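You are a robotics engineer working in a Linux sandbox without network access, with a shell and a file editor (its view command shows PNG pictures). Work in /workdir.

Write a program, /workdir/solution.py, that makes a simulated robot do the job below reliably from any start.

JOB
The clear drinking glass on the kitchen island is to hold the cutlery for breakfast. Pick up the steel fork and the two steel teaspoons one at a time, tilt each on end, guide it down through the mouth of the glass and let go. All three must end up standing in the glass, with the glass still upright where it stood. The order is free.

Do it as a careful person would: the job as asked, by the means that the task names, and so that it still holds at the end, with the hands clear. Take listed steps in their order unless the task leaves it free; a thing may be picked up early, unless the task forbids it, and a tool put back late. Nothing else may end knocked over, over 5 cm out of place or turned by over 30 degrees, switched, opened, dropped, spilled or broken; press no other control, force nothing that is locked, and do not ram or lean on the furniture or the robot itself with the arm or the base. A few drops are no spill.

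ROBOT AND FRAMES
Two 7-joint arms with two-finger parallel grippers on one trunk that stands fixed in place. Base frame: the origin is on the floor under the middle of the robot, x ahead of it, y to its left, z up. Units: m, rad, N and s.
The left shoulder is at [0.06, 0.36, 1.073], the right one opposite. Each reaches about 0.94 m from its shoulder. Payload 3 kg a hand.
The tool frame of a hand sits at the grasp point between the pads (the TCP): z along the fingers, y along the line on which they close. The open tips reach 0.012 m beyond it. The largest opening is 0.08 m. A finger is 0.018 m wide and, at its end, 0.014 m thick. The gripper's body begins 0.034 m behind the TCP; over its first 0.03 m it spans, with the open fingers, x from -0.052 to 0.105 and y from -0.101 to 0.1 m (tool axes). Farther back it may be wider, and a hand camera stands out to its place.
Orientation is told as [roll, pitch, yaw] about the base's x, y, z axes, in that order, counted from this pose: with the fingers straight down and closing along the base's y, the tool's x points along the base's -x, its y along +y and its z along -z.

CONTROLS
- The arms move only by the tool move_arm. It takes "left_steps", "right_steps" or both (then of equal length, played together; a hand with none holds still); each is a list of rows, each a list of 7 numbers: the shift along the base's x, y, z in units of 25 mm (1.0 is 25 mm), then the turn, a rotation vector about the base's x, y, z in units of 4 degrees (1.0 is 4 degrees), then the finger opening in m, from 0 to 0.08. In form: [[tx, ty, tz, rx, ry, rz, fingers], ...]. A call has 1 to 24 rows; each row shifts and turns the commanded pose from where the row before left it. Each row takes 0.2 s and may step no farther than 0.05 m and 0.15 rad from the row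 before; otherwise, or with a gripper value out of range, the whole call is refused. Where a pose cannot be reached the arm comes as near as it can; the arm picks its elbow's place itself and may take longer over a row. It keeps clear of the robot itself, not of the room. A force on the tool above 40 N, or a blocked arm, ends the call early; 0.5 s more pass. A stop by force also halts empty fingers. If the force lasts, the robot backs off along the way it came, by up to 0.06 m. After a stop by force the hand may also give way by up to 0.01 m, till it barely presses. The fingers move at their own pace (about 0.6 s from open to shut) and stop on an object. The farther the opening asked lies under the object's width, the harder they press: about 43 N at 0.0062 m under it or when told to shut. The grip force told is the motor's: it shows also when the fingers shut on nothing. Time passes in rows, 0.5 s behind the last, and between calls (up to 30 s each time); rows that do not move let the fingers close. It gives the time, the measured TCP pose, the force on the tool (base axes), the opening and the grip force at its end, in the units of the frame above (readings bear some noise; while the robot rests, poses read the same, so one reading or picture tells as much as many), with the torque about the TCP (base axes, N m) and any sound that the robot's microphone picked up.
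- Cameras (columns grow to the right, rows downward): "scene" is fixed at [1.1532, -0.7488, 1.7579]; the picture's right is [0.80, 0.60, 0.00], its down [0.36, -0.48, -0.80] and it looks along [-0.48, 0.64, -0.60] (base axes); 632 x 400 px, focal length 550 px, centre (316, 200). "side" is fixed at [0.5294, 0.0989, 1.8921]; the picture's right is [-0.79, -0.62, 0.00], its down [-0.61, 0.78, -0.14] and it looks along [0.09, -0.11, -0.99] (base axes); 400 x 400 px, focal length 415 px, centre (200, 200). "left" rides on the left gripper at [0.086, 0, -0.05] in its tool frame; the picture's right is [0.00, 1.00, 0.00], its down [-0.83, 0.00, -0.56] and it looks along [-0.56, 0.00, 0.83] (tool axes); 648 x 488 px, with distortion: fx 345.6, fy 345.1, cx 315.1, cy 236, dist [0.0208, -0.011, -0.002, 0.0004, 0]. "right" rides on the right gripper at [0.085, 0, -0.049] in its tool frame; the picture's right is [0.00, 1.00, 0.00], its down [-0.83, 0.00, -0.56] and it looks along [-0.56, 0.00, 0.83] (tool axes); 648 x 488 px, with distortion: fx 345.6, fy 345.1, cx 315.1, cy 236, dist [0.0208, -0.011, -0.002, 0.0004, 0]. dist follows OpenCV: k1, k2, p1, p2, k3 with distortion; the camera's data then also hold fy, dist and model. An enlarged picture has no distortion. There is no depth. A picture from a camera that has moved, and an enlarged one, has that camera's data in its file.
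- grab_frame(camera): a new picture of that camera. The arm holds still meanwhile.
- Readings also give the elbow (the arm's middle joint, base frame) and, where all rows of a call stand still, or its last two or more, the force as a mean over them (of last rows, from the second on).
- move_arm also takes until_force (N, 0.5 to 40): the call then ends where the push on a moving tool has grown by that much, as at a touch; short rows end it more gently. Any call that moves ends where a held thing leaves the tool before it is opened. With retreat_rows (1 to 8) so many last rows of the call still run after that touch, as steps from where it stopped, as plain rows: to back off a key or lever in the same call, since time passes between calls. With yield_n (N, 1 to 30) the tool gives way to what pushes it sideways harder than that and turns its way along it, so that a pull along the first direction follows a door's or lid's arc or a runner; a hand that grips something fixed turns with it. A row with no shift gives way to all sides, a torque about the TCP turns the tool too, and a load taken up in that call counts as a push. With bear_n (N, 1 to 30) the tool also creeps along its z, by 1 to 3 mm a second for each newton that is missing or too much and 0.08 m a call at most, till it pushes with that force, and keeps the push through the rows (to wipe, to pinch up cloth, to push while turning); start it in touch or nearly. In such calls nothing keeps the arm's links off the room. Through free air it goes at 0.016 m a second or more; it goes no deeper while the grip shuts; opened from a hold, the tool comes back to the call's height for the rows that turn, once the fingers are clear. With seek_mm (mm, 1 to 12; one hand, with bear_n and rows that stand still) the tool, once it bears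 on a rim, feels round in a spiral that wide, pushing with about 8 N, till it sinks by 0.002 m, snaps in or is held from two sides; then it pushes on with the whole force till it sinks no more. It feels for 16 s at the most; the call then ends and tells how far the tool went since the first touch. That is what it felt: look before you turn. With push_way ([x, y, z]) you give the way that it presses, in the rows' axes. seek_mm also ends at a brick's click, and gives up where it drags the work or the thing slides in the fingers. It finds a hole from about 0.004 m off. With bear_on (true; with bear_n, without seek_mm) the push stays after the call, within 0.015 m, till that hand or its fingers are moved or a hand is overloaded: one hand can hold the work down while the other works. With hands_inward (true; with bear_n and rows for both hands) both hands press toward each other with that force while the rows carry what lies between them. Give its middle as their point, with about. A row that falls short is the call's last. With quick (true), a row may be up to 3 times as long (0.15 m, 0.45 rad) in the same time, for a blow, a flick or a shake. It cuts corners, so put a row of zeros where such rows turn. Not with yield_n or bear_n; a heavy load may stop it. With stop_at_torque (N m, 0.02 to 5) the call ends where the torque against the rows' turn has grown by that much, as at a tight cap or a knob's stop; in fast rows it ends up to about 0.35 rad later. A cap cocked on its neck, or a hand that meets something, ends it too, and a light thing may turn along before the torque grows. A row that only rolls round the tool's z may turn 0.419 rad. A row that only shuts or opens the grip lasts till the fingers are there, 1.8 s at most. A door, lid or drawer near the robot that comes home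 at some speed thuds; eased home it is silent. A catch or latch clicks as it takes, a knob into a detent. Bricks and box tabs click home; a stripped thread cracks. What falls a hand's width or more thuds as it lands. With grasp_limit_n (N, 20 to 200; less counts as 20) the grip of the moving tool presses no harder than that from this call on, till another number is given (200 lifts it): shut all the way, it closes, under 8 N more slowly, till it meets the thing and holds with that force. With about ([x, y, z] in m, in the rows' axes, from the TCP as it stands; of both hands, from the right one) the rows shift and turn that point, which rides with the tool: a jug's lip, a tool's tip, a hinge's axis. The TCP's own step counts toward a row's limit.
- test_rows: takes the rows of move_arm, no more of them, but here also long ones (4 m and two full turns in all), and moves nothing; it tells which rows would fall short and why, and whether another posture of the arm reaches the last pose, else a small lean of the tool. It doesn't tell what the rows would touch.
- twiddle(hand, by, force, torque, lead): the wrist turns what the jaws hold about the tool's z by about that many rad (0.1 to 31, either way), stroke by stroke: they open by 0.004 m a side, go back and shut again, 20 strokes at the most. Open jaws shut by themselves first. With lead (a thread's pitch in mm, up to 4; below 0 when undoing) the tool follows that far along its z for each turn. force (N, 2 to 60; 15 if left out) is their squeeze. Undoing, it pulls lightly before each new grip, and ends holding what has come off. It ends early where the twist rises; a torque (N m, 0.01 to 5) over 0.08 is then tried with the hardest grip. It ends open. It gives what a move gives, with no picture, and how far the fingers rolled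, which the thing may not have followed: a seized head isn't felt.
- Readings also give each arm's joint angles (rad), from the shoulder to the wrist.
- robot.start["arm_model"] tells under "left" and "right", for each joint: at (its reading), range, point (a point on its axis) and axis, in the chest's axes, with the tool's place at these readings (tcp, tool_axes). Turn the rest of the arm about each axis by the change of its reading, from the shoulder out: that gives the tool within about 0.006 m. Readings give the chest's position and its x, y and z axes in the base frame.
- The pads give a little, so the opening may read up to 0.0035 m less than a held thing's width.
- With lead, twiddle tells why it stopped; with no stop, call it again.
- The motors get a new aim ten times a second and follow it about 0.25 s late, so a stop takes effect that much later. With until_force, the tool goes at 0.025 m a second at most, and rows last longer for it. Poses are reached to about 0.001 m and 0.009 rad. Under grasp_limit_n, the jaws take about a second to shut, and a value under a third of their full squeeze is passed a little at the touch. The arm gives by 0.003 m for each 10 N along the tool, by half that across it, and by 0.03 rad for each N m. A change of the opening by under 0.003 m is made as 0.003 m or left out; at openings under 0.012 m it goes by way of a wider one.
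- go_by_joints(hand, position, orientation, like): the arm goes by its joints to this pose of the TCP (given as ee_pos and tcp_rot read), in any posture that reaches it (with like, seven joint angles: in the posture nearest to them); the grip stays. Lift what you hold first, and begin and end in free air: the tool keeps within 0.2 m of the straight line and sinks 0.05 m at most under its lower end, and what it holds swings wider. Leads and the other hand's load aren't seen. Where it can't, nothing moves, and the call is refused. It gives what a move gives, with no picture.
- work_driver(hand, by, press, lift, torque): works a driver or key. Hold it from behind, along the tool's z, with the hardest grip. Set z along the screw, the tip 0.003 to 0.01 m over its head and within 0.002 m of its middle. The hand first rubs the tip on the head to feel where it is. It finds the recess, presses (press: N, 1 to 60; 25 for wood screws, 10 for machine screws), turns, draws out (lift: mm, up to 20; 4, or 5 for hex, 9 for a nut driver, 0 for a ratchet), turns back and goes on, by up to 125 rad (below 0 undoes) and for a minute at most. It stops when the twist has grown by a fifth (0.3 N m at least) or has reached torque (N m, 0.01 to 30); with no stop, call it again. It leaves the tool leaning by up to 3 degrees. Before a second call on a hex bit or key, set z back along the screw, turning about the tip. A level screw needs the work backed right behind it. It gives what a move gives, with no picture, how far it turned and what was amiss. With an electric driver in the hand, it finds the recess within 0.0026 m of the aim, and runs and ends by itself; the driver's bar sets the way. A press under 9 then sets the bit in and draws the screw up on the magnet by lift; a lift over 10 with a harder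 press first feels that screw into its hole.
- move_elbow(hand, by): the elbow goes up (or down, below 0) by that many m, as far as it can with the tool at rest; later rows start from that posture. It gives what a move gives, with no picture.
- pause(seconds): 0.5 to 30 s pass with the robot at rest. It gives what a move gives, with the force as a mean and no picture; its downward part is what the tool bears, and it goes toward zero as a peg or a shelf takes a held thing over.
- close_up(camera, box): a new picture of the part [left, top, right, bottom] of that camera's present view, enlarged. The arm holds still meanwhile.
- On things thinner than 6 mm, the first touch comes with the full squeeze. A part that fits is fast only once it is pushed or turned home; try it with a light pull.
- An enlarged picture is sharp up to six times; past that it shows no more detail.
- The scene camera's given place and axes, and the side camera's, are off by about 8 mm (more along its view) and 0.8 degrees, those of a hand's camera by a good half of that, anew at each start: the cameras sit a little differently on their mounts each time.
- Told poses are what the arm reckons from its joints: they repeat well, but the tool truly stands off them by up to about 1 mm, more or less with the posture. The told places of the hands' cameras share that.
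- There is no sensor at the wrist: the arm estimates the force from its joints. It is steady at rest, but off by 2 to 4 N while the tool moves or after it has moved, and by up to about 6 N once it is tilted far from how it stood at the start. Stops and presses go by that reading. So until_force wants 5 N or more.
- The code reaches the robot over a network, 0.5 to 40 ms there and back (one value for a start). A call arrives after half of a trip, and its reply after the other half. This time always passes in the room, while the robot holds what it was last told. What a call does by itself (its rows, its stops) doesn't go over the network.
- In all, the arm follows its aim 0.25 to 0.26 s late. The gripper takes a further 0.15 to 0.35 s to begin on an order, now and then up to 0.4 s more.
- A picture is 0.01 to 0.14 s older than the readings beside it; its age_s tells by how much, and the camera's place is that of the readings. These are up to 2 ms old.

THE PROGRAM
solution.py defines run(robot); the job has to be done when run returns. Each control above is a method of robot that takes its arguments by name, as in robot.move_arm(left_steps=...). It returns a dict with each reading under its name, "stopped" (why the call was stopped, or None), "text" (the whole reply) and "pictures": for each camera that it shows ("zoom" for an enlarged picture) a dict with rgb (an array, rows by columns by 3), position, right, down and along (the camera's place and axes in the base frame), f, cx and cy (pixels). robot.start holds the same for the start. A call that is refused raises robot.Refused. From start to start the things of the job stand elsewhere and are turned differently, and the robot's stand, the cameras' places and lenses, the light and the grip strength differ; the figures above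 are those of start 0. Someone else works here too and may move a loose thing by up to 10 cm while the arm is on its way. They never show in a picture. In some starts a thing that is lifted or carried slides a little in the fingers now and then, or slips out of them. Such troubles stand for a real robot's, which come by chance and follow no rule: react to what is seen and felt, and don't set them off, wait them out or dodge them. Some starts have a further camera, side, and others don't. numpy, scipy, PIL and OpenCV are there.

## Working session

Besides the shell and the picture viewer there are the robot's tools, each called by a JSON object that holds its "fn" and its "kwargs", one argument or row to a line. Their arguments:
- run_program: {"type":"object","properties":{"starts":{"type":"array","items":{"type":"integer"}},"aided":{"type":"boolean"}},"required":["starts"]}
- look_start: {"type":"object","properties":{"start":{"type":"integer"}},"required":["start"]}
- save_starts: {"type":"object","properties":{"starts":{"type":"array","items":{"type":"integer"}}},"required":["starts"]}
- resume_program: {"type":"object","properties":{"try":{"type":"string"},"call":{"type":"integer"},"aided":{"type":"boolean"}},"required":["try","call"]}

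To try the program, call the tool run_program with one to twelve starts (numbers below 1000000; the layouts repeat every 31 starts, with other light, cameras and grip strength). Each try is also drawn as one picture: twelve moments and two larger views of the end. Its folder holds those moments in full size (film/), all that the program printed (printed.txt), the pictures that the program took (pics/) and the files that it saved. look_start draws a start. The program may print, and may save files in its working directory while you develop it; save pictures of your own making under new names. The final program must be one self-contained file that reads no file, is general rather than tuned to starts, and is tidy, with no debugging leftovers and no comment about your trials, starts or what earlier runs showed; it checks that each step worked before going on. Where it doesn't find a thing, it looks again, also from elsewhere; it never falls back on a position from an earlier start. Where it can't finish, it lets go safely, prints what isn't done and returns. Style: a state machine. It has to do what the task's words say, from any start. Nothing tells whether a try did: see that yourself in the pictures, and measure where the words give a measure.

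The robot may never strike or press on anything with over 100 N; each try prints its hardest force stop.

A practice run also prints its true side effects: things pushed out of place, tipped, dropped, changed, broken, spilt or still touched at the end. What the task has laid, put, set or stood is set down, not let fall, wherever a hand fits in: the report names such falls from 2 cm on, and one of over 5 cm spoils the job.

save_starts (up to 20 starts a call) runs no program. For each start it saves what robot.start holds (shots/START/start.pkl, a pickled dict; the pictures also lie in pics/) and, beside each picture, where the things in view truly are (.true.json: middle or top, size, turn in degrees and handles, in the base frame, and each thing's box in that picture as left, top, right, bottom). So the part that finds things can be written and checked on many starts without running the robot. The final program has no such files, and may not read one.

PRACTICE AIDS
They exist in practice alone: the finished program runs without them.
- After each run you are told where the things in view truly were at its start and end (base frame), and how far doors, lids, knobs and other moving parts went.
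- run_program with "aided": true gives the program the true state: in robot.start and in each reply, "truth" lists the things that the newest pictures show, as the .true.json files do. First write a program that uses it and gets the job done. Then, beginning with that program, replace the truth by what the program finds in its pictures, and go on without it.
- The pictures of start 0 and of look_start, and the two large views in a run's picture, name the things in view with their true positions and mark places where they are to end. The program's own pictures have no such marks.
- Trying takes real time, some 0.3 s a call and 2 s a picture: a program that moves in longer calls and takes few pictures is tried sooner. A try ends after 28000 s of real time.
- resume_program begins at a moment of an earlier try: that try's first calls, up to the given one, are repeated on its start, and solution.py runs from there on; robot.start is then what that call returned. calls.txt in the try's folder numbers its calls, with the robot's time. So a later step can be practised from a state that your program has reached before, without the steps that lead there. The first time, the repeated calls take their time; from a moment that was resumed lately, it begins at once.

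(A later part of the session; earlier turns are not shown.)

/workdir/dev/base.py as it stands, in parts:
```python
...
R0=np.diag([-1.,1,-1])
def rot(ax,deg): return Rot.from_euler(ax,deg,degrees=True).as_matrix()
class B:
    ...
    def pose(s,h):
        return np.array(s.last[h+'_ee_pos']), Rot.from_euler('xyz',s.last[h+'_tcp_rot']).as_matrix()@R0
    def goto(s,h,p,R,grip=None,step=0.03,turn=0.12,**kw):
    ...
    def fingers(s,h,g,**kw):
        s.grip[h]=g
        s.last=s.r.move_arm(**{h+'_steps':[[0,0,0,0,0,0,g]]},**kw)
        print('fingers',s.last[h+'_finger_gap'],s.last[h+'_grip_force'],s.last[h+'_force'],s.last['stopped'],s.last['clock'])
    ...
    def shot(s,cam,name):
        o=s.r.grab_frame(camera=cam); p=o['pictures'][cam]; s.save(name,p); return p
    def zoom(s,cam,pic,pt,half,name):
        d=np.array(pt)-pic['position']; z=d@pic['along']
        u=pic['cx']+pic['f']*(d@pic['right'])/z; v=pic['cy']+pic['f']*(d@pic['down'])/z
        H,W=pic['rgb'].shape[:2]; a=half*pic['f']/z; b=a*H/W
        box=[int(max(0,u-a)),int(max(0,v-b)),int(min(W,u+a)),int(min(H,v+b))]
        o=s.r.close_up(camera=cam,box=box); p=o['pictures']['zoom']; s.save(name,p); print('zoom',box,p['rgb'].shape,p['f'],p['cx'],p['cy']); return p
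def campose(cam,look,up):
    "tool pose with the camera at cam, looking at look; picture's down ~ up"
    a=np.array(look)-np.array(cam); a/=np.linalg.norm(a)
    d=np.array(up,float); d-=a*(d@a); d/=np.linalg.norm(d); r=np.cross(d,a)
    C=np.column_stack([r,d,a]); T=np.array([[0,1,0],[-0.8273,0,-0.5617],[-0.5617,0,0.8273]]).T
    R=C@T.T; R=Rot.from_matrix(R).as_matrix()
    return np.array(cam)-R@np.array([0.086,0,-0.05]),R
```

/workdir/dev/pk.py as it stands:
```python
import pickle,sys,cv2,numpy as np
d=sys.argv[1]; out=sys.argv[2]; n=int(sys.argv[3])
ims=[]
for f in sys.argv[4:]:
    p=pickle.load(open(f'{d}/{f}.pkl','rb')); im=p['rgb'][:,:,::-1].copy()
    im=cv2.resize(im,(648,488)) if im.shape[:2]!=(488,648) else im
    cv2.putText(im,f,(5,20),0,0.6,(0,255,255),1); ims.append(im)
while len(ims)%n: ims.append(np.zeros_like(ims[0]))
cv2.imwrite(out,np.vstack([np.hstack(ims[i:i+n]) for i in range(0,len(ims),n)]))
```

View /workdir/v/a.png

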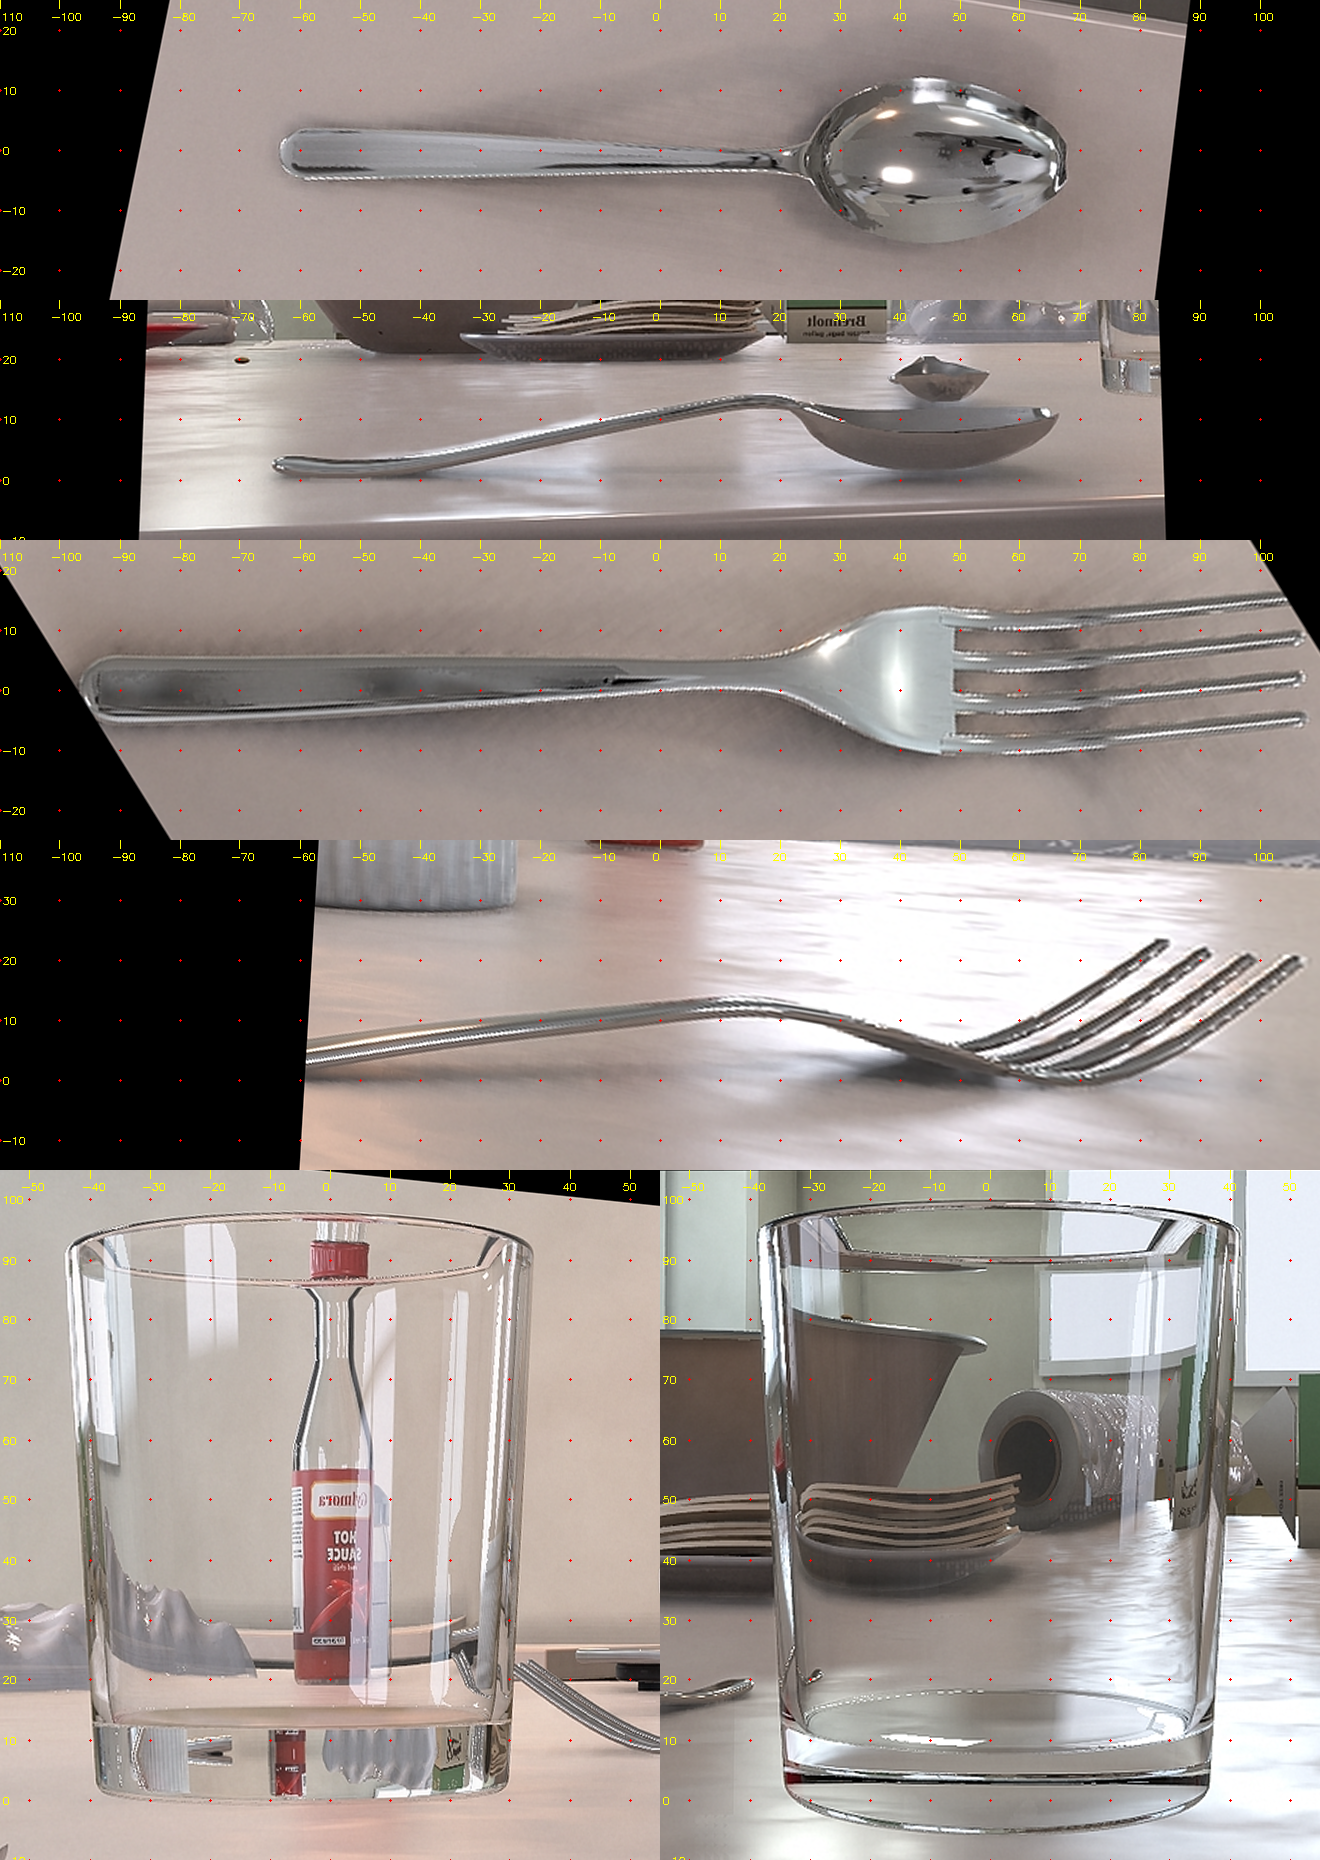

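```bash
cd /workdir; cat >> dev/base.py <<'E'
def toolR(psi,beta):
    return rot('z',psi)@rot('y',-beta)@rot('z',180)@R0
def things(b,name): return [t for t in b.last['truth'] if t['name']==name]
E
cat > dev/e2.py <<'E'
def run(robot):
    b=B(robot)
    P=np.array([0.55,-0.12,1.15])
    b.goto('right',P,R0,grip=0.03)
    p,R=campose([0.55,0.30,1.22],P+[0,0,0.07],[0,0,1])
    b.goto('left',p+[0,0.05,0],R);b.goto('left',p,R)
    pic=b.shot('left','h1'); z=b.zoom('left',pic,P+[-0.05,0,0.13],0.24,'h1z'); z=b.zoom('left',pic,P+[0,0,0.02],0.07,'h1zz')
    pickle.dump(b.pose('right'),open('h1p.pkl','wb'))
    b.goto('right',P,rot('z',90)@R0)
    pic=b.shot('left','h2'); z=b.zoom('left',pic,P+[-0.05,0,0.13],0.24,'h2z'); z=b.zoom('left',pic,P+[0,0,0.02],0.07,'h2zz')
    pickle.dump(b.pose('right'),open('h2p.pkl','wb'))
    b.goto('right',P,R0)
    b.goto('right',P,rot('z',-90)@R0)
    pic=b.shot('left','h3'); z=b.zoom('left',pic,P+[-0.05,0,0.13],0.24,'h3z')
    pickle.dump(b.pose('right'),open('h3p.pkl','wb'))
    # grasp
    c=np.array([0.619,-0.174,0.91]); u=rot('z',99)[:,0]; R=toolR(99,34)
    g=c+u*(-0.03)+[0,0,0.015]
    b.goto('right',g+[0,0,0.1],R); b.shot('right','hover')
    b.goto('right',g+[0,0,0.006],R)
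    b.goto('right',g+[0,0,-0.006],R,step=0.001,until_force=5)
    print(b.last['text'])
    p,_=b.pose('right')
    b.goto('right',p+[0,0,0.001],R)
    b.shot('right','pre')
    b.fingers('right',0.0); b.shot('right','shut'); print(things(b,'teaspoon'))
    b.goto('right',p+[0,0,0.1],R); b.shot('right','lift'); print(things(b,'teaspoon'))
    p2,R2=campose([0.75,0.15,1.15],p+[0,0,0.1],[0,0,1])
    b.goto('right',p+[0,0,0.17],toolR(99,0)); 
    b.goto('right',p+[0,0,0.17],toolR(200,0)); 
    b.goto('right',[0.72,-0.08,1.13],toolR(200,-56));b.shot('right','tilted'); print(things(b,'teaspoon'))
    pic=b.shot('left','h4'); z=b.zoom('left',pic,[0.72,-0.08,1.10],0.12,'h4z')
    h=rot('z',20)[:,0]; G=np.array([0.77,0.041,0.91])
    b.goto('right',G-h*0.02+[0,0,0.092+0.125],toolR(200,-56));b.shot('right','over'); print(things(b,'teaspoon'))
    b.goto('right',G-h*0.02+[0,0,0.012+0.11],toolR(200,-56),step=0.01);b.shot('right','in'); print(things(b,'teaspoon'))
    b.fingers('right',0.03); b.shot('right','rel');print(things(b,'teaspoon'))
    b.goto('right',G-h*0.06+[0,0,0.012+0.2],toolR(200,-56));b.shot('right','out'); print(b.last['truth'])
E
cat dev/base.py dev/e2.py > solution.py
```

```text
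(no output)
```

{"fn": "run_program", "kwargs": {
  "starts": [0],
  "aided": true
}}

```text
start 0: the program ran to its end; ended at 39 s after 38 calls; force stops 0; side effects: none; picture: runs/004_start0/film.png
truly, at the start (base frame, m): fork middle [0.767, 0.208, 0.921], turned -32.0 degrees; tumbler middle [0.77, 0.041, 0.956], turned 151.0 degrees; teaspoon middle [0.793, -0.056, 0.917], turned -166.0 degrees; teaspoon middle [0.619, -0.174, 0.917], turned 99.0 degrees
truly, at the end (base frame, m): fork middle [0.767, 0.208, 0.921], turned -32.0 degrees; tumbler middle [0.77, 0.041, 0.956], turned 151.0 degrees; teaspoon middle [0.793, -0.056, 0.917], turned -166.0 degrees; teaspoon middle [0.782, 0.045, 0.977], turned -160.0 degrees; island middle top drawer middle [0.778, 0.026, 0.752], slid to 0.0 (shut 0.0, open 0.36)
truly, parts that move: island middle top drawer slides from 0 (shut) to 360 (open) mm: 0 at the start, 0 to 0 on the way, 0 at the end; island right drawer slides from 0 (shut) to 360 (open) mm: 0 at the start, 0 to 0 on the way, 0 at the end
359, 45, 577, 209] (488, 648, 3) 1033.0 -128.8 566.4
right goto [0.7512 0.0342 1.127 ] err [-0.0002 -0.0003  0.0001] 0.0038 F [0.1, 0.5, 2.8] gap 0.0063 q [0.625, 0.456, -0.187, 1.67, -0.654, 0.07, 0.784] t 34.0
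[{'name': 'teaspoon', 'centre': [0.793, -0.056, 0.917], 'size': [0.14, 0.029, 0.014], 'yaw': -166.0, 'tilt': 0, 'foot_top_z': [0.91, 0.924], 'handles': [[0.812, -0.051, 0.917]]}, {'name': 'teaspoon', 'centre': [0.761, 0.037, 1.098], 'size': [0.14, 0.029, 0.014], 'yaw': 21.0, 'tilt': 93, 'foot_top_z': [1.028, 1.168], 'handles': [[0.761, 0.037, 1.117]]}]
right goto [0.7512 0.0342 1.032 ] err [-0.0004 -0.001  -0.0001] 0.0038 F [-0.2, 3.1, 1.8] gap 0.0059 q [0.838, 0.634, -0.489, 1.695, -0.714, -0.136, 0.991] t 36.5
[{'name': 'teaspoon', 'centre': [0.793, -0.056, 0.917], 'size': [0.14, 0.029, 0.014], 'yaw': -166.0, 'tilt': 0, 'foot_top_z': [0.91, 0.924], 'handles': [[0.812, -0.051, 0.917]]}, {'name': 'teaspoon', 'centre': [0.761, 0.037, 1.007], 'size': [0.14, 0.029, 0.014], 'yaw': 24.0, 'tilt': 92, 'foot_top_z': [0.937, 1.077], 'handles': [[0.76, 0.037, 1.026]]}]
fingers 0.03 0.1 [0.5, 2.6, 0.8] None 37.6
[{'name': 'teaspoon', 'centre': [0.793, -0.056, 0.917], 'size': [0.14, 0.029, 0.014], 'yaw': -166.0, 'tilt': 0, 'foot_top_z': [0.91, 0.924], 'handles': [[0.812, -0.051, 0.917]]}, {'name': 'teaspoon', 'centre': [0.782, 0.045, 0.977], 'size': [0.14, 0.029, 0.014], 'yaw': -160.0, 'tilt': 54, 'foot_top_z': [0.916, 1.039], 'handles': [[0.793, 0.049, 0.993]]}]
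right goto [0.7136 0.0205 1.122 ] err [-0.0006  0.0005 -0.0012] 0.0017 F [-1.0, 1.4, 2.0] gap 0.03 q [0.827, 0.367, -0.414, 1.84, -0.733, -0.012, 0.904] t 38.9
[{'name': 'fork', 'centre': [0.767, 0.208, 0.921], 'size': [0.195, 0.025, 0.022], 'yaw': -32.0, 'tilt': 0, 'foot_top_z': [0.91, 0.932], 'handles': [[0.744, 0.222, 0.917]]}, {'name': 'tumbler', 'centre': [0.77, 0.041, 0.956], 'size': [0.08, 0.078, 0.092], 'yaw': 151.0, 'tilt': 0, 'foot_top_z': [0.91, 1.002]}, {'name': 'teaspoon', 'centre': [0.793, -0.056, 0.917], 'size': [0.14, 0.029, 0.014], 'yaw': -166.0, 'tilt': 0, 'foot_top_z': [0.91, 0.924], 'handles': [[0.812, -0.051, 0.917]]}, {'name': 'teaspoon', 'centre': [0.782, 0.045, 0.977], 'size': [0.14, 0.029, 0.014], 'yaw': -160.0, 'tilt': 54, 'foot_top_z': [0.916, 1.039], 'handles': [[0.793, 0.049, 0.993]]}, {'name': 'island middle top drawer', 'centre': [0.778, 0.026, 0.752], 'handles': [[0.573, 0.026, 0.775]], 'moves': 'slides', 'axis': [-1.0, 0.0, 0.0], 'now': 0.0, 'shut_open': [0.0, 0.36]}]
```

```bash
cd /workdir; cut -c1-260 runs/004_start0/printed.txt | grep -v "^\[{'name': 'fork" | sed -e "s/{'name': 'teaspoon', 'centre': \[0.793[^}]*}//" | head -60; python3 dev/pk.py runs/004_start0 v/a.png 3 hover pre shut tilted over in rel h4z out
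```

```text
right goto [ 0.55 -0.12  1.15] err [-0.0005  0.0002  0.0006] 0.0035 F [0.2, 0.2, -1.4] gap 0.03 q [0.164, -0.051, 0.286, 1.92, 0.014, 1.274, 0.447] t 2.0
left goto [0.55   0.2603 1.2631] err [ 0.0008 -0.0002  0.0006] 0.005 F [-0.3, -1.3, -1.4] gap 0.0799 q [0.529, -0.251, -0.586, 2.0, 0.84, 1.464, -1.761] t 5.5
left goto [0.55   0.2103 1.2631] err [-0.0004 -0.0003  0.    ] 0.0051 F [-1.0, -0.6, -0.4] gap 0.0799 q [0.56, -0.267, -0.508, 2.035, 0.867, 1.358, -1.705] t 6.4
zoom [75, 137, 471, 435] (488, 648, 3) 566.2 392.1 161.7
zoom [256, 152, 372, 239] (488, 648, 3) 1932.0 330.2 469.9
right goto [ 0.55 -0.12  1.15] err [0.0001 0.0004 0.    ] 0.0051 F [-1.2, 0.6, -0.1] gap 0.03 q [0.199, -0.049, 0.253, 1.918, 0.01, 1.274, -1.124] t 9.7
zoom [75, 137, 470, 434] (488, 648, 3) 568.1 393.2 162.3
zoom [256, 152, 372, 238] (488, 648, 3) 1932.0 330.2 472.7
right goto [ 0.55 -0.12  1.15] err [-0.0002  0.0003 -0.0002] 0.0058 F [-0.4, 0.5, -1.2] gap 0.03 q [0.169, -0.054, 0.283, 1.927, 0.009, 1.264, 0.449] t 13.1
right goto [ 0.55 -0.12  1.15] err [-0.0001  0.0003  0.0001] 0.0002 F [1.5, 0.3, -0.2] gap 0.03 q [0.138, -0.052, 0.311, 1.923, 0.017, 1.269, 2.014] t 16.5
zoom [75, 137, 470, 434] (488, 648, 3) 568.1 393.2 162.3
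right goto [ 0.6237 -0.2036  1.025 ] err [-0.0001  0.0002  0.0015] 0.0093 F [-0.8, -0.8, -1.2] gap 0.03 q [-0.033, 0.182, 0.159, 2.005, 0.653, 1.075, 1.18] t 18.3
right goto [ 0.6237 -0.2036  0.931 ] err [ 0.0004 -0.0004 -0.0017] 0.0088 F [-0.1, -0.6, 0.7] gap 0.03 q [-0.028, 0.335, 0.168, 2.047, 0.712, 0.922, 1.058] t 19.6
STOP stopped in row 8 (right hand): the force on the tool changed by as much as was asked; the commanded pose now lies on the row's line, as far along as the tool got
right goto [ 0.6237 -0.2036  0.919 ] err [ 0.0003 -0.0008  0.0067] 0.006 F [0.3, -0.6, 1.1] gap 0.03 q [-0.023, 0.34, 0.166, 2.047, 0.703, 0.913, 1.065] t 21.8
clock: 21.8
left_ee_pos: [0.5496, 0.2102, 1.2629]
left_tcp_rot: [0.002, -0.974, -1.567]
left_force: [0.4, -0.1, -0.3]
left_moment: [0.06, -0.04, -0.24]
left_finger_gap: 0.0799
left_grip_force: 0.1
left_joint angles: [0.56, -0.267, -0.508, 2.037, 0.867, 1.36, -1.707]
left_elbow: [0.07, 0.401, 1.3971]
right_ee_pos: [0.624, -0.2044, 0.9257]
right_tcp_rot: [-0.007, 0.592, -1.417]
right_force: [0.3, -0.6, 1.1]
right_moment: [0.05, 0.22, -0.01]
right_finger_gap: 0.03
right_grip_force: 0.0
right_joint angles: [-0.023, 0.34, 0.166, 2.047, 0.703, 0.913, 1.065]
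right_elbow: [0.2429, -0.3511, 1.344]
right joints allow a turn about the tool's z of: [1.047, -5.76]
chest position: [0.0, 0.0001, 1.0731]
chest axes: [[1.0, 0.0, 0.0], [0.0, 1.0, 0.0], [0.0, 0.0, 1.0]]
stopped in row 8 (right hand): the force on the tool changed by as much as was asked; the commanded pose now lies on the row's line, as far along as the tool got
right goto [ 0.624  -0.2044  0.9267] err [0.0003 0.0001 0.    ] 0.0049 F [0.0, -0.7, 0.2] gap 0.03 q [-0.026, 0.337, 0.168, 2.053, 0.712, 0.908, 1.054] t 22.5
fingers 0.0066 42.8 [0.1, -0.8, 0.4] None 23.6
[, {'name': 'teaspoon', 'centre': [0.619, -0.174, 0.917], 'size': [0.14, 0.029, 0.01
right goto [ 0.624  -0.2044  1.0257] err [-0.0004  0.0003 -0.0004] 0.0068 F [1.4, -2.2, 0.5] gap 0.0066 q [-0.028, 0.185, 0.152, 1.998, 0.644, 1.086, 1.192] t 24.9
[, {'name': 'teaspoon', 'centre': [0.619, -0.174, 1.016], 'size': [0.14, 0.029, 0.01
right goto [ 0.624  -0.2044  1.0957] err [ 0.0008 -0.0005  0.0003] 0.0055 F [0.4, 1.3, -1.9] gap 0.0066 q [0.12, 0.096, 0.154, 1.885, -0.019, 1.159, 1.696] t 26.6
right goto [ 0.624  -0.2044  1.0957] err [-0.001   0.0004 -0.0002] 0.0029 F [-1.2, 0.2, 1.0] gap 0.0063 q [0.063, 0.093, 0.215, 1.89, -0.021, 1.161, -0.066] t 30.1
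right goto [ 0.72 -0.08  1.13] err [-0.0001  0.      0.0007] 0.0056 F [-1.6, 1.2, 1.1] gap 0.0063 q [0.511, 0.236, -0.208, 2.009, -0.632, -0.096, 0.644] t 32.6
[, {'name': 'teaspoon', 'centre': [0.73, -0.076, 1.101], 'size': [0.14, 0.029, 0.014
zoom [359, 45, 577, 209] (488, 648, 3) 1033.0 -128.8 566.4
right goto [0.7512 0.0342 1.127 ] err [-0.0002 -0.0003  0.0001] 0.0038 F [0.1, 0.5, 2.8] gap 0.0063 q [0.625, 0.456, -0.187, 1.67, -0.654, 0.07, 0.784] t 34.0
[, {'name': 'teaspoon', 'centre': [0.761, 0.037, 1.098], 'size': [0.14, 0.029, 0.014
right goto [0.7512 0.0342 1.032 ] err [-0.0004 -0.001  -0.0001] 0.0038 F [-0.2, 3.1, 1.8] gap 0.0059 q [0.838, 0.634, -0.489, 1.695, -0.714, -0.136, 0.991] t 36.5
[, {'name': 'teaspoon', 'centre': [0.761, 0.037, 1.007], 'size': [0.14, 0.029, 0.014
fingers 0.03 0.1 [0.5, 2.6, 0.8] None 37.6
[, {'name': 'teaspoon', 'centre': [0.782, 0.045, 0.977], 'size': [0.14, 0.029, 0.014
right goto [0.7136 0.0205 1.122 ] err [-0.0006  0.0005 -0.0012] 0.0017 F [-1.0, 1.4, 2.0] gap 0.03 q [0.827, 0.367, -0.414, 1.84, -0.733, -0.012, 0.904] t 38.9
```

View /workdir/v/a.png

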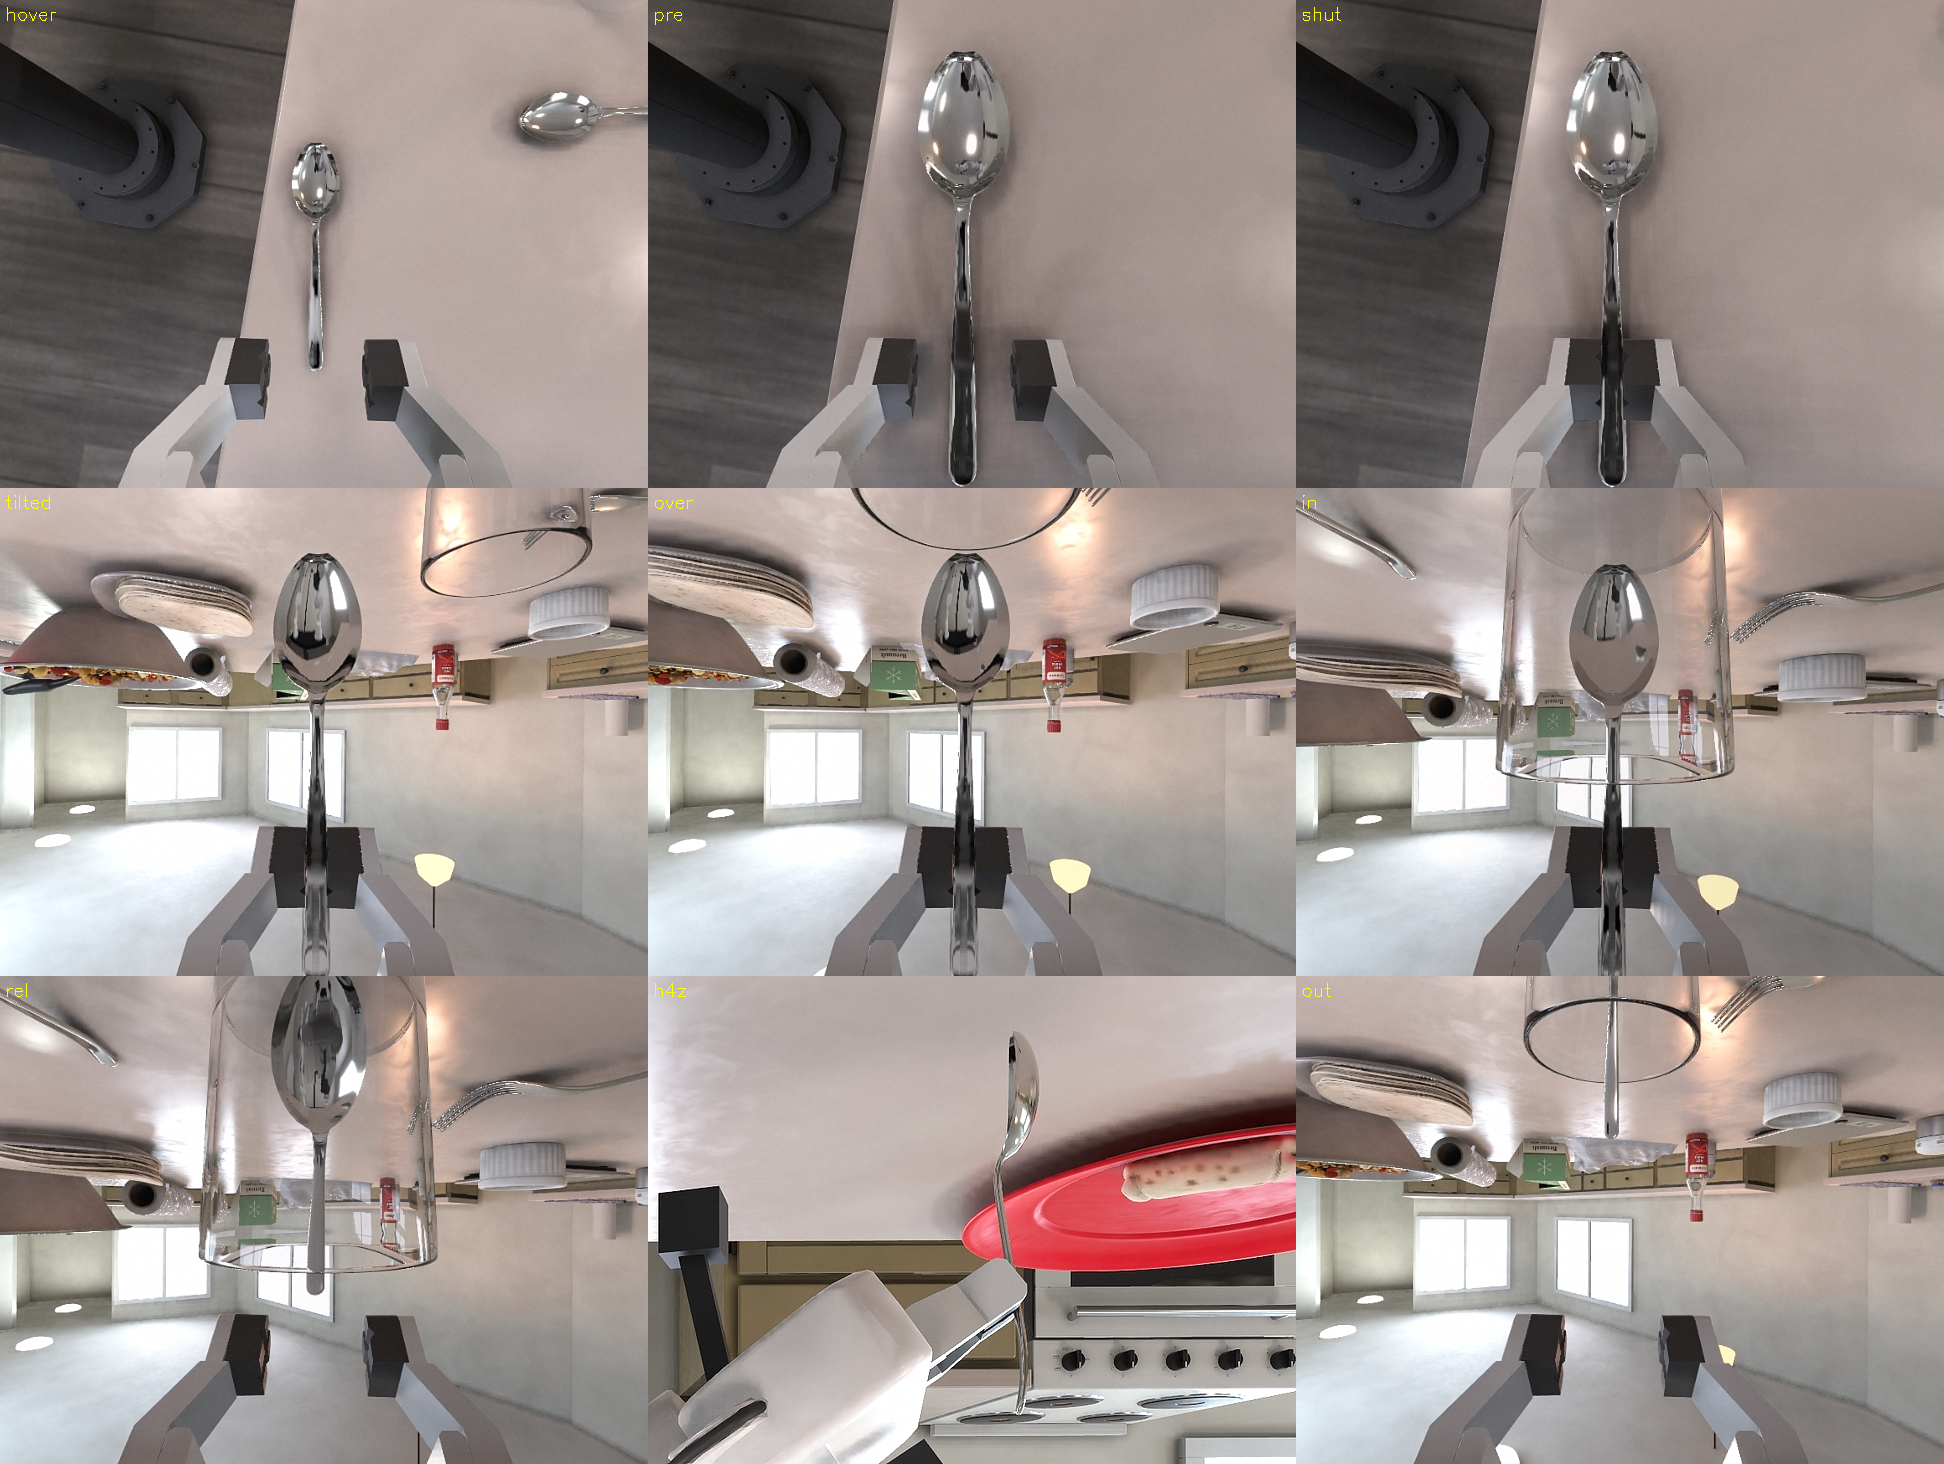

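```bash
cd /workdir; cat > dev/meas2.py <<'E'
import pickle,cv2,numpy as np
def L(n): return pickle.load(open(f'runs/004_start0/{n}.pkl','rb'))
def proj(p,X):
    d=X-p['position']; z=d@p['along']
    return (p['cx']+p['f']*(d@p['right'])/z).astype('f4'),(p['cy']+p['f']*(d@p['down'])/z).astype('f4')
def rect(p,o,a,b,ra,rb,s,g):
    A,Bb=np.meshgrid(np.arange(ra[0],ra[1],1/s),np.arange(rb[1],rb[0],-1/s))
    X=np.array(o)+A[...,None]*a+Bb[...,None]*b
    im=cv2.remap(p['rgb'][:,:,::-1].copy(),*proj(p,X),cv2.INTER_CUBIC)
    for x in np.arange(np.ceil(ra[0]/g),ra[1]/g):
        c=int((x*g-ra[0])*s); cv2.putText(im,str(int(round(x*g*1000))),(c-8,12),0,0.33,(0,255,255),1)
        for y in np.arange(np.ceil(rb[0]/g),rb[1]/g): cv2.circle(im,(c,int((rb[1]-y*g)*s)),1,(0,0,255),-1)
    for y in np.arange(np.ceil(rb[0]/g),rb[1]/g):
        c=int((rb[1]-y*g)*s); cv2.putText(im,str(int(round(y*g*1000))),(2,c+4),0,0.33,(0,255,255),1)
    return im
P,R=L('h1p'); i1=rect(L('h1z'),P,R[:,0],-R[:,2],(-.12,.2),(-.03,.29),2000,.02); j1=rect(L('h1zz'),P,R[:,0],-R[:,2],(-.04,.04),(-.02,.06),8000,.005)
P,R=L('h2p'); i2=rect(L('h2z'),P,R[:,1],-R[:,2],(-.16,.16),(-.03,.29),2000,.02); j2=rect(L('h2zz'),P,R[:,1],-R[:,2],(-.08,.08),(-.02,.06),8000,.005)
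P,R=L('h3p'); i3=rect(L('h3z'),P,R[:,1],-R[:,2],(-.16,.16),(-.03,.29),2000,.02)
a=np.hstack([i1,i2,i3]); b=np.hstack([j1,j2]); w=min(a.shape[1],b.shape[1])
cv2.imwrite('v/a.png',np.vstack([a[:,:w],b[:,:w]]))
E
python3 dev/meas2.py
```

```text
(no output)
```

View /workdir/v/a.png

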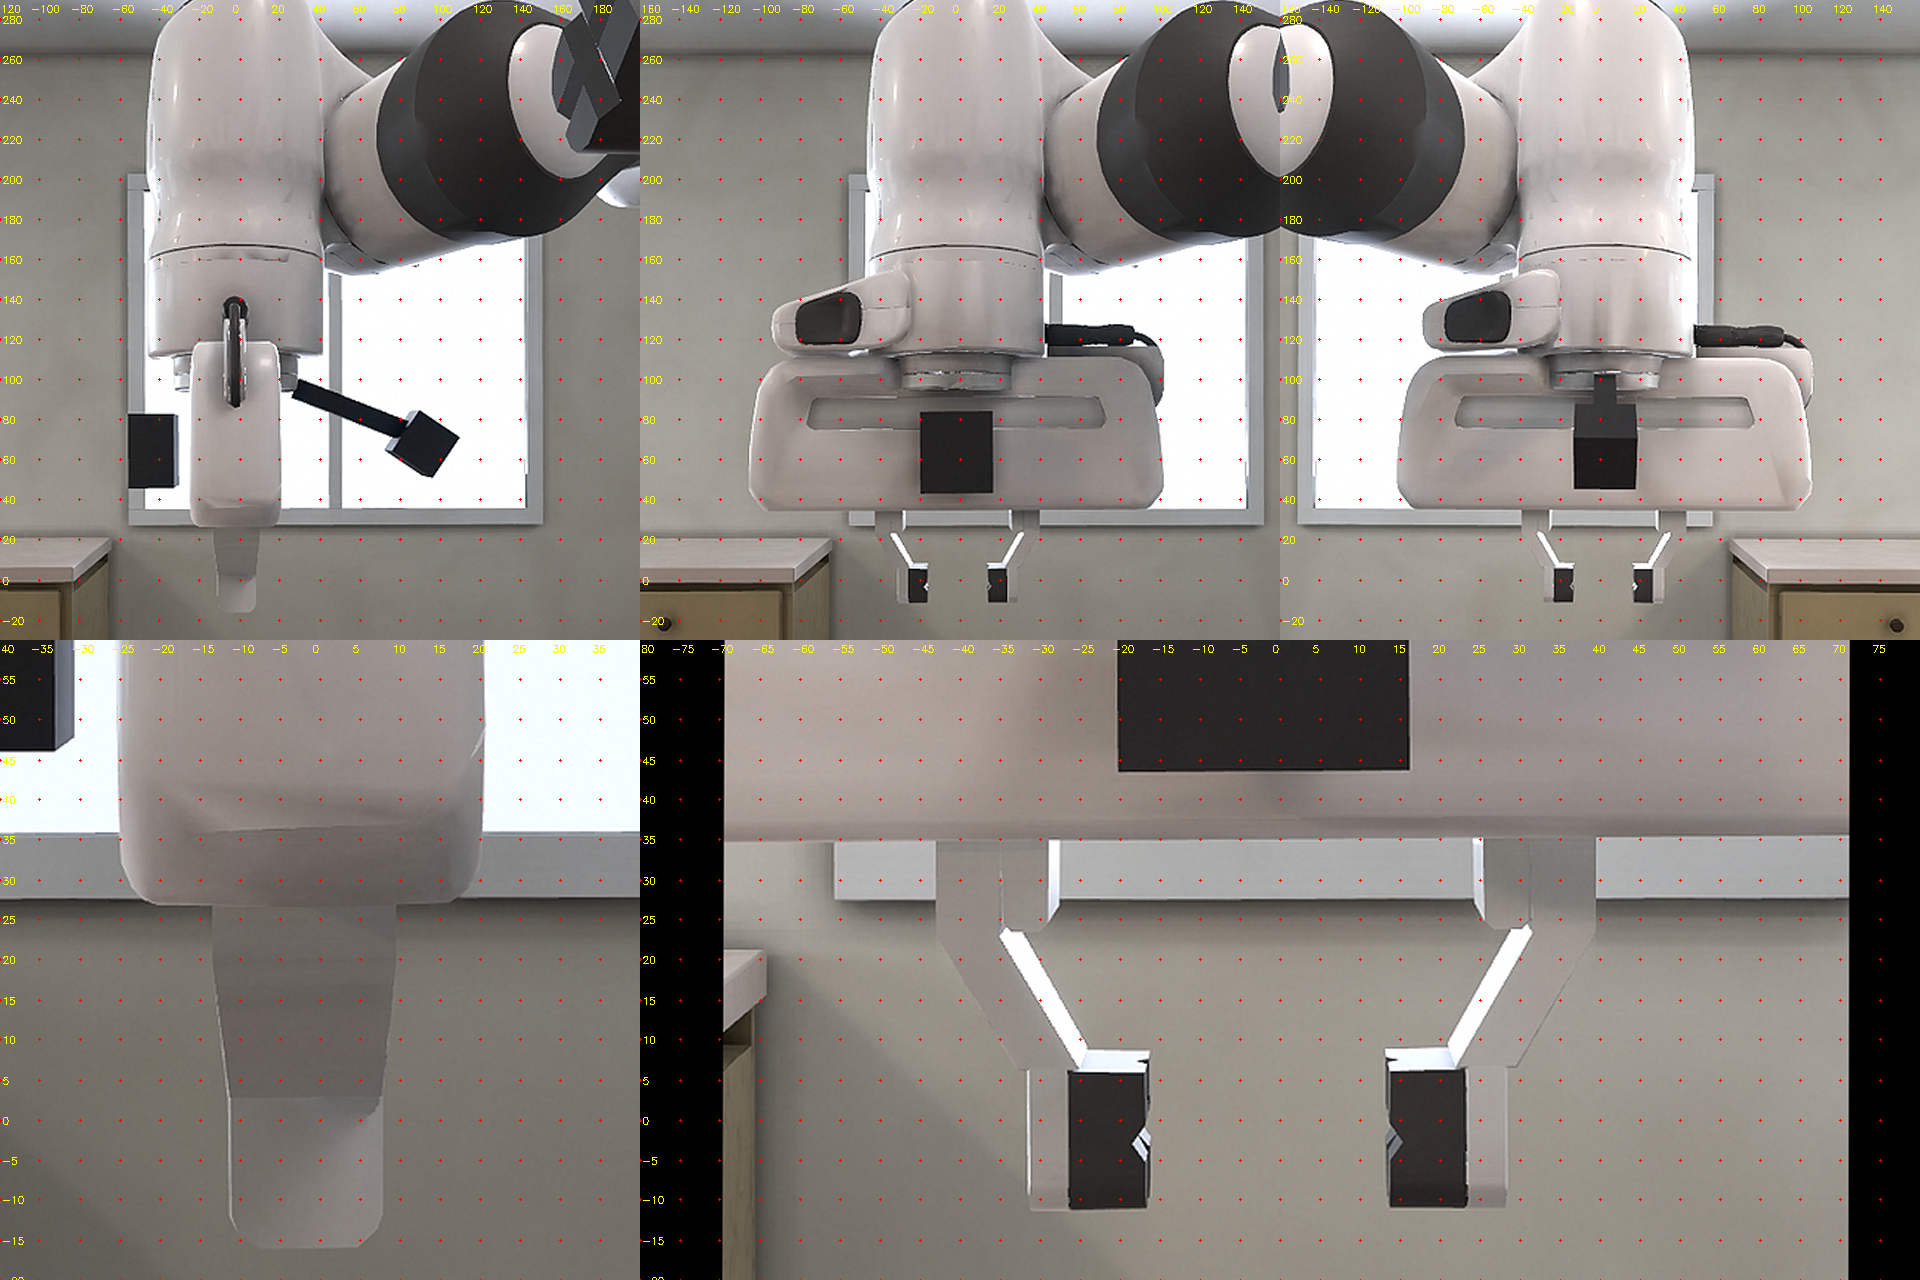

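```bash
cd /workdir; cat > dev/ortho.py <<'E'
import pickle,cv2,numpy as np,sys
def proj(p,X):
    d=X-p['position']; z=np.maximum(d@p['along'],1e-3); x=(d@p['right'])/z; y=(d@p['down'])/z
    if 'dist' in p:
        k1,k2,p1,p2,k3=p['dist']; r=np.minimum(x*x+y*y,2); k=1+k1*r+k2*r*r
        x,y=x*k+2*p1*x*y+p2*(r+2*x*x),y*k+p1*(r+2*y*y)+2*p2*x*y
    return (p['cx']+p['f']*x).astype('f4'),(p['cy']+p.get('fy',p['f'])*y).astype('f4')
rows=[]
for s in map(int,sys.argv[1:]):
    d=pickle.load(open(f'shots/{s}/start.pkl','rb')); r=[]
    Y,X=np.meshgrid(np.arange(.6,-.6,-.0025),np.arange(1.25,.45,-.0025))
    P=np.dstack([X,Y,np.full_like(X,.91)])
    for c in ['scene','side','left','right']:
        p=d['pictures'][c]; im=cv2.remap(p['rgb'][:,:,::-1].copy(),*proj(p,P),cv2.INTER_LINEAR)
        for x in np.arange(.5,1.25,.1):
            for y in np.arange(-.5,.6,.1): cv2.circle(im,(int((.6-y)/.0025),int((1.25-x)/.0025)),1,(0,0,255),-1)
        r.append(im)
    rows.append(np.hstack(r))
cv2.imwrite('v/a.png',np.vstack(rows))
E
python3 dev/ortho.py 7 10 20 27; python3 - <<'E'
import pickle,numpy as np
for s in [0,1,2,3,4,5,6,7,31,32]:
    d=pickle.load(open(f'/workdir/shots/{s}/start.pkl','rb'))
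    for c in ['scene','right']:
        p=d['pictures'][c]; print(s,c,p['rgb'].shape,p['position'] if c=='scene' else np.round(p['position']-d['right_ee_pos'],4),p['along'],p['f'],p['cx'],p['cy'],p.get('dist'),p.get('model'))
E
```

```text
0 scene (400, 632, 3) [ 1.1532 -0.7488  1.7579] [-0.4809  0.6423 -0.5968] 549.5 316.0 200.0 None None
0 right (488, 648, 3) [-0.0852  0.0002  0.0486] [ 0.5616 -0.0017 -0.8275] 345.6 315.1 236.0 [ 0.0208 -0.011  -0.002   0.0004  0.    ] radial
1 scene (400, 632, 3) [ 1.1715 -0.1984  1.7367] [-0.5966  0.156  -0.7872] 453.9 316.0 200.0 None None
1 right (488, 648, 3) [-0.0867  0.0001  0.05  ] [ 5.634e-01  2.000e-04 -8.263e-01] 345.6 315.1 236.0 [ 0.0208 -0.011  -0.002   0.0004  0.    ] radial
2 scene (400, 632, 3) [ 1.1118 -0.6104  1.6525] [-0.5239  0.541  -0.6579] 385.0 316.0 200.0 None None
2 right (488, 648, 3) [-0.0859 -0.0002  0.0501] [ 0.5615  0.0019 -0.8275] 345.6 315.1 236.0 [ 0.0208 -0.011  -0.002   0.0004  0.    ] radial
3 scene (400, 632, 3) [1.2860e+00 1.3000e-03 1.5576e+00] [-0.7748  0.0298 -0.6315] 534.6 316.0 200.0 None None
3 right (488, 648, 3) [-0.0858 -0.0001  0.0501] [ 5.625e-01  6.000e-04 -8.268e-01] 345.6 315.1 236.0 [ 0.0208 -0.011  -0.002   0.0004  0.    ] radial
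4 scene (400, 632, 3) [1.108  0.7951 1.7661] [-0.3851 -0.7056 -0.5948] 549.5 316.0 200.0 None None
4 right (488, 648, 3) [-0.0866  0.0001  0.0502] [ 0.5632 -0.0026 -0.8264] 345.6 315.1 236.0 [ 0.0208 -0.011  -0.002   0.0004  0.    ] radial
5 scene (400, 632, 3) [ 1.0422 -0.3579  1.7034] [-0.5257  0.2858 -0.8012] 466.7 316.0 200.0 None None
5 right (488, 648, 3) [-0.0864 -0.0001  0.0501] [ 5.611e-01  7.000e-04 -8.277e-01] 345.6 315.1 236.0 [ 0.0208 -0.011  -0.002   0.0004  0.    ] radial
6 scene (400, 632, 3) [1.0961 0.4294 1.5364] [-0.6162 -0.561  -0.5527] 444.5 316.0 200.0 None None
6 right (488, 648, 3) [-0.0863  0.0006  0.0502] [ 5.613e-01 -8.000e-04 -8.276e-01] 345.6 315.1 236.0 [ 0.0208 -0.011  -0.002   0.0004  0.    ] radial
7 scene (400, 632, 3) [1.1464 0.4299 1.6964] [-0.5637 -0.4014 -0.7219] 441.7 316.0 200.0 None None
7 right (488, 648, 3) [-0.0863 -0.0003  0.0499] [ 5.625e-01  5.000e-04 -8.267e-01] 345.6 315.1 236.0 [ 0.0208 -0.011  -0.002   0.0004  0.    ] radial
31 scene (400, 632, 3) [1.1226 0.2052 1.6802] [-0.5924 -0.2212 -0.7747] 460.6 316.0 200.0 None None
31 right (488, 648, 3) [-0.0863 -0.0003  0.0501] [ 0.5628  0.0009 -0.8267] 345.6 315.1 236.0 [ 0.0208 -0.011  -0.002   0.0004  0.    ] radial
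32 scene (400, 632, 3) [1.2645 0.3005 1.5911] [-0.7268 -0.3154 -0.6102] 549.5 316.0 200.0 None None
32 right (488, 648, 3) [-0.0861  0.      0.0497] [ 5.632e-01 -5.000e-04 -8.264e-01] 345.6 315.1 236.0 [ 0.0208 -0.011  -0.002   0.0004  0.    ] radial
```

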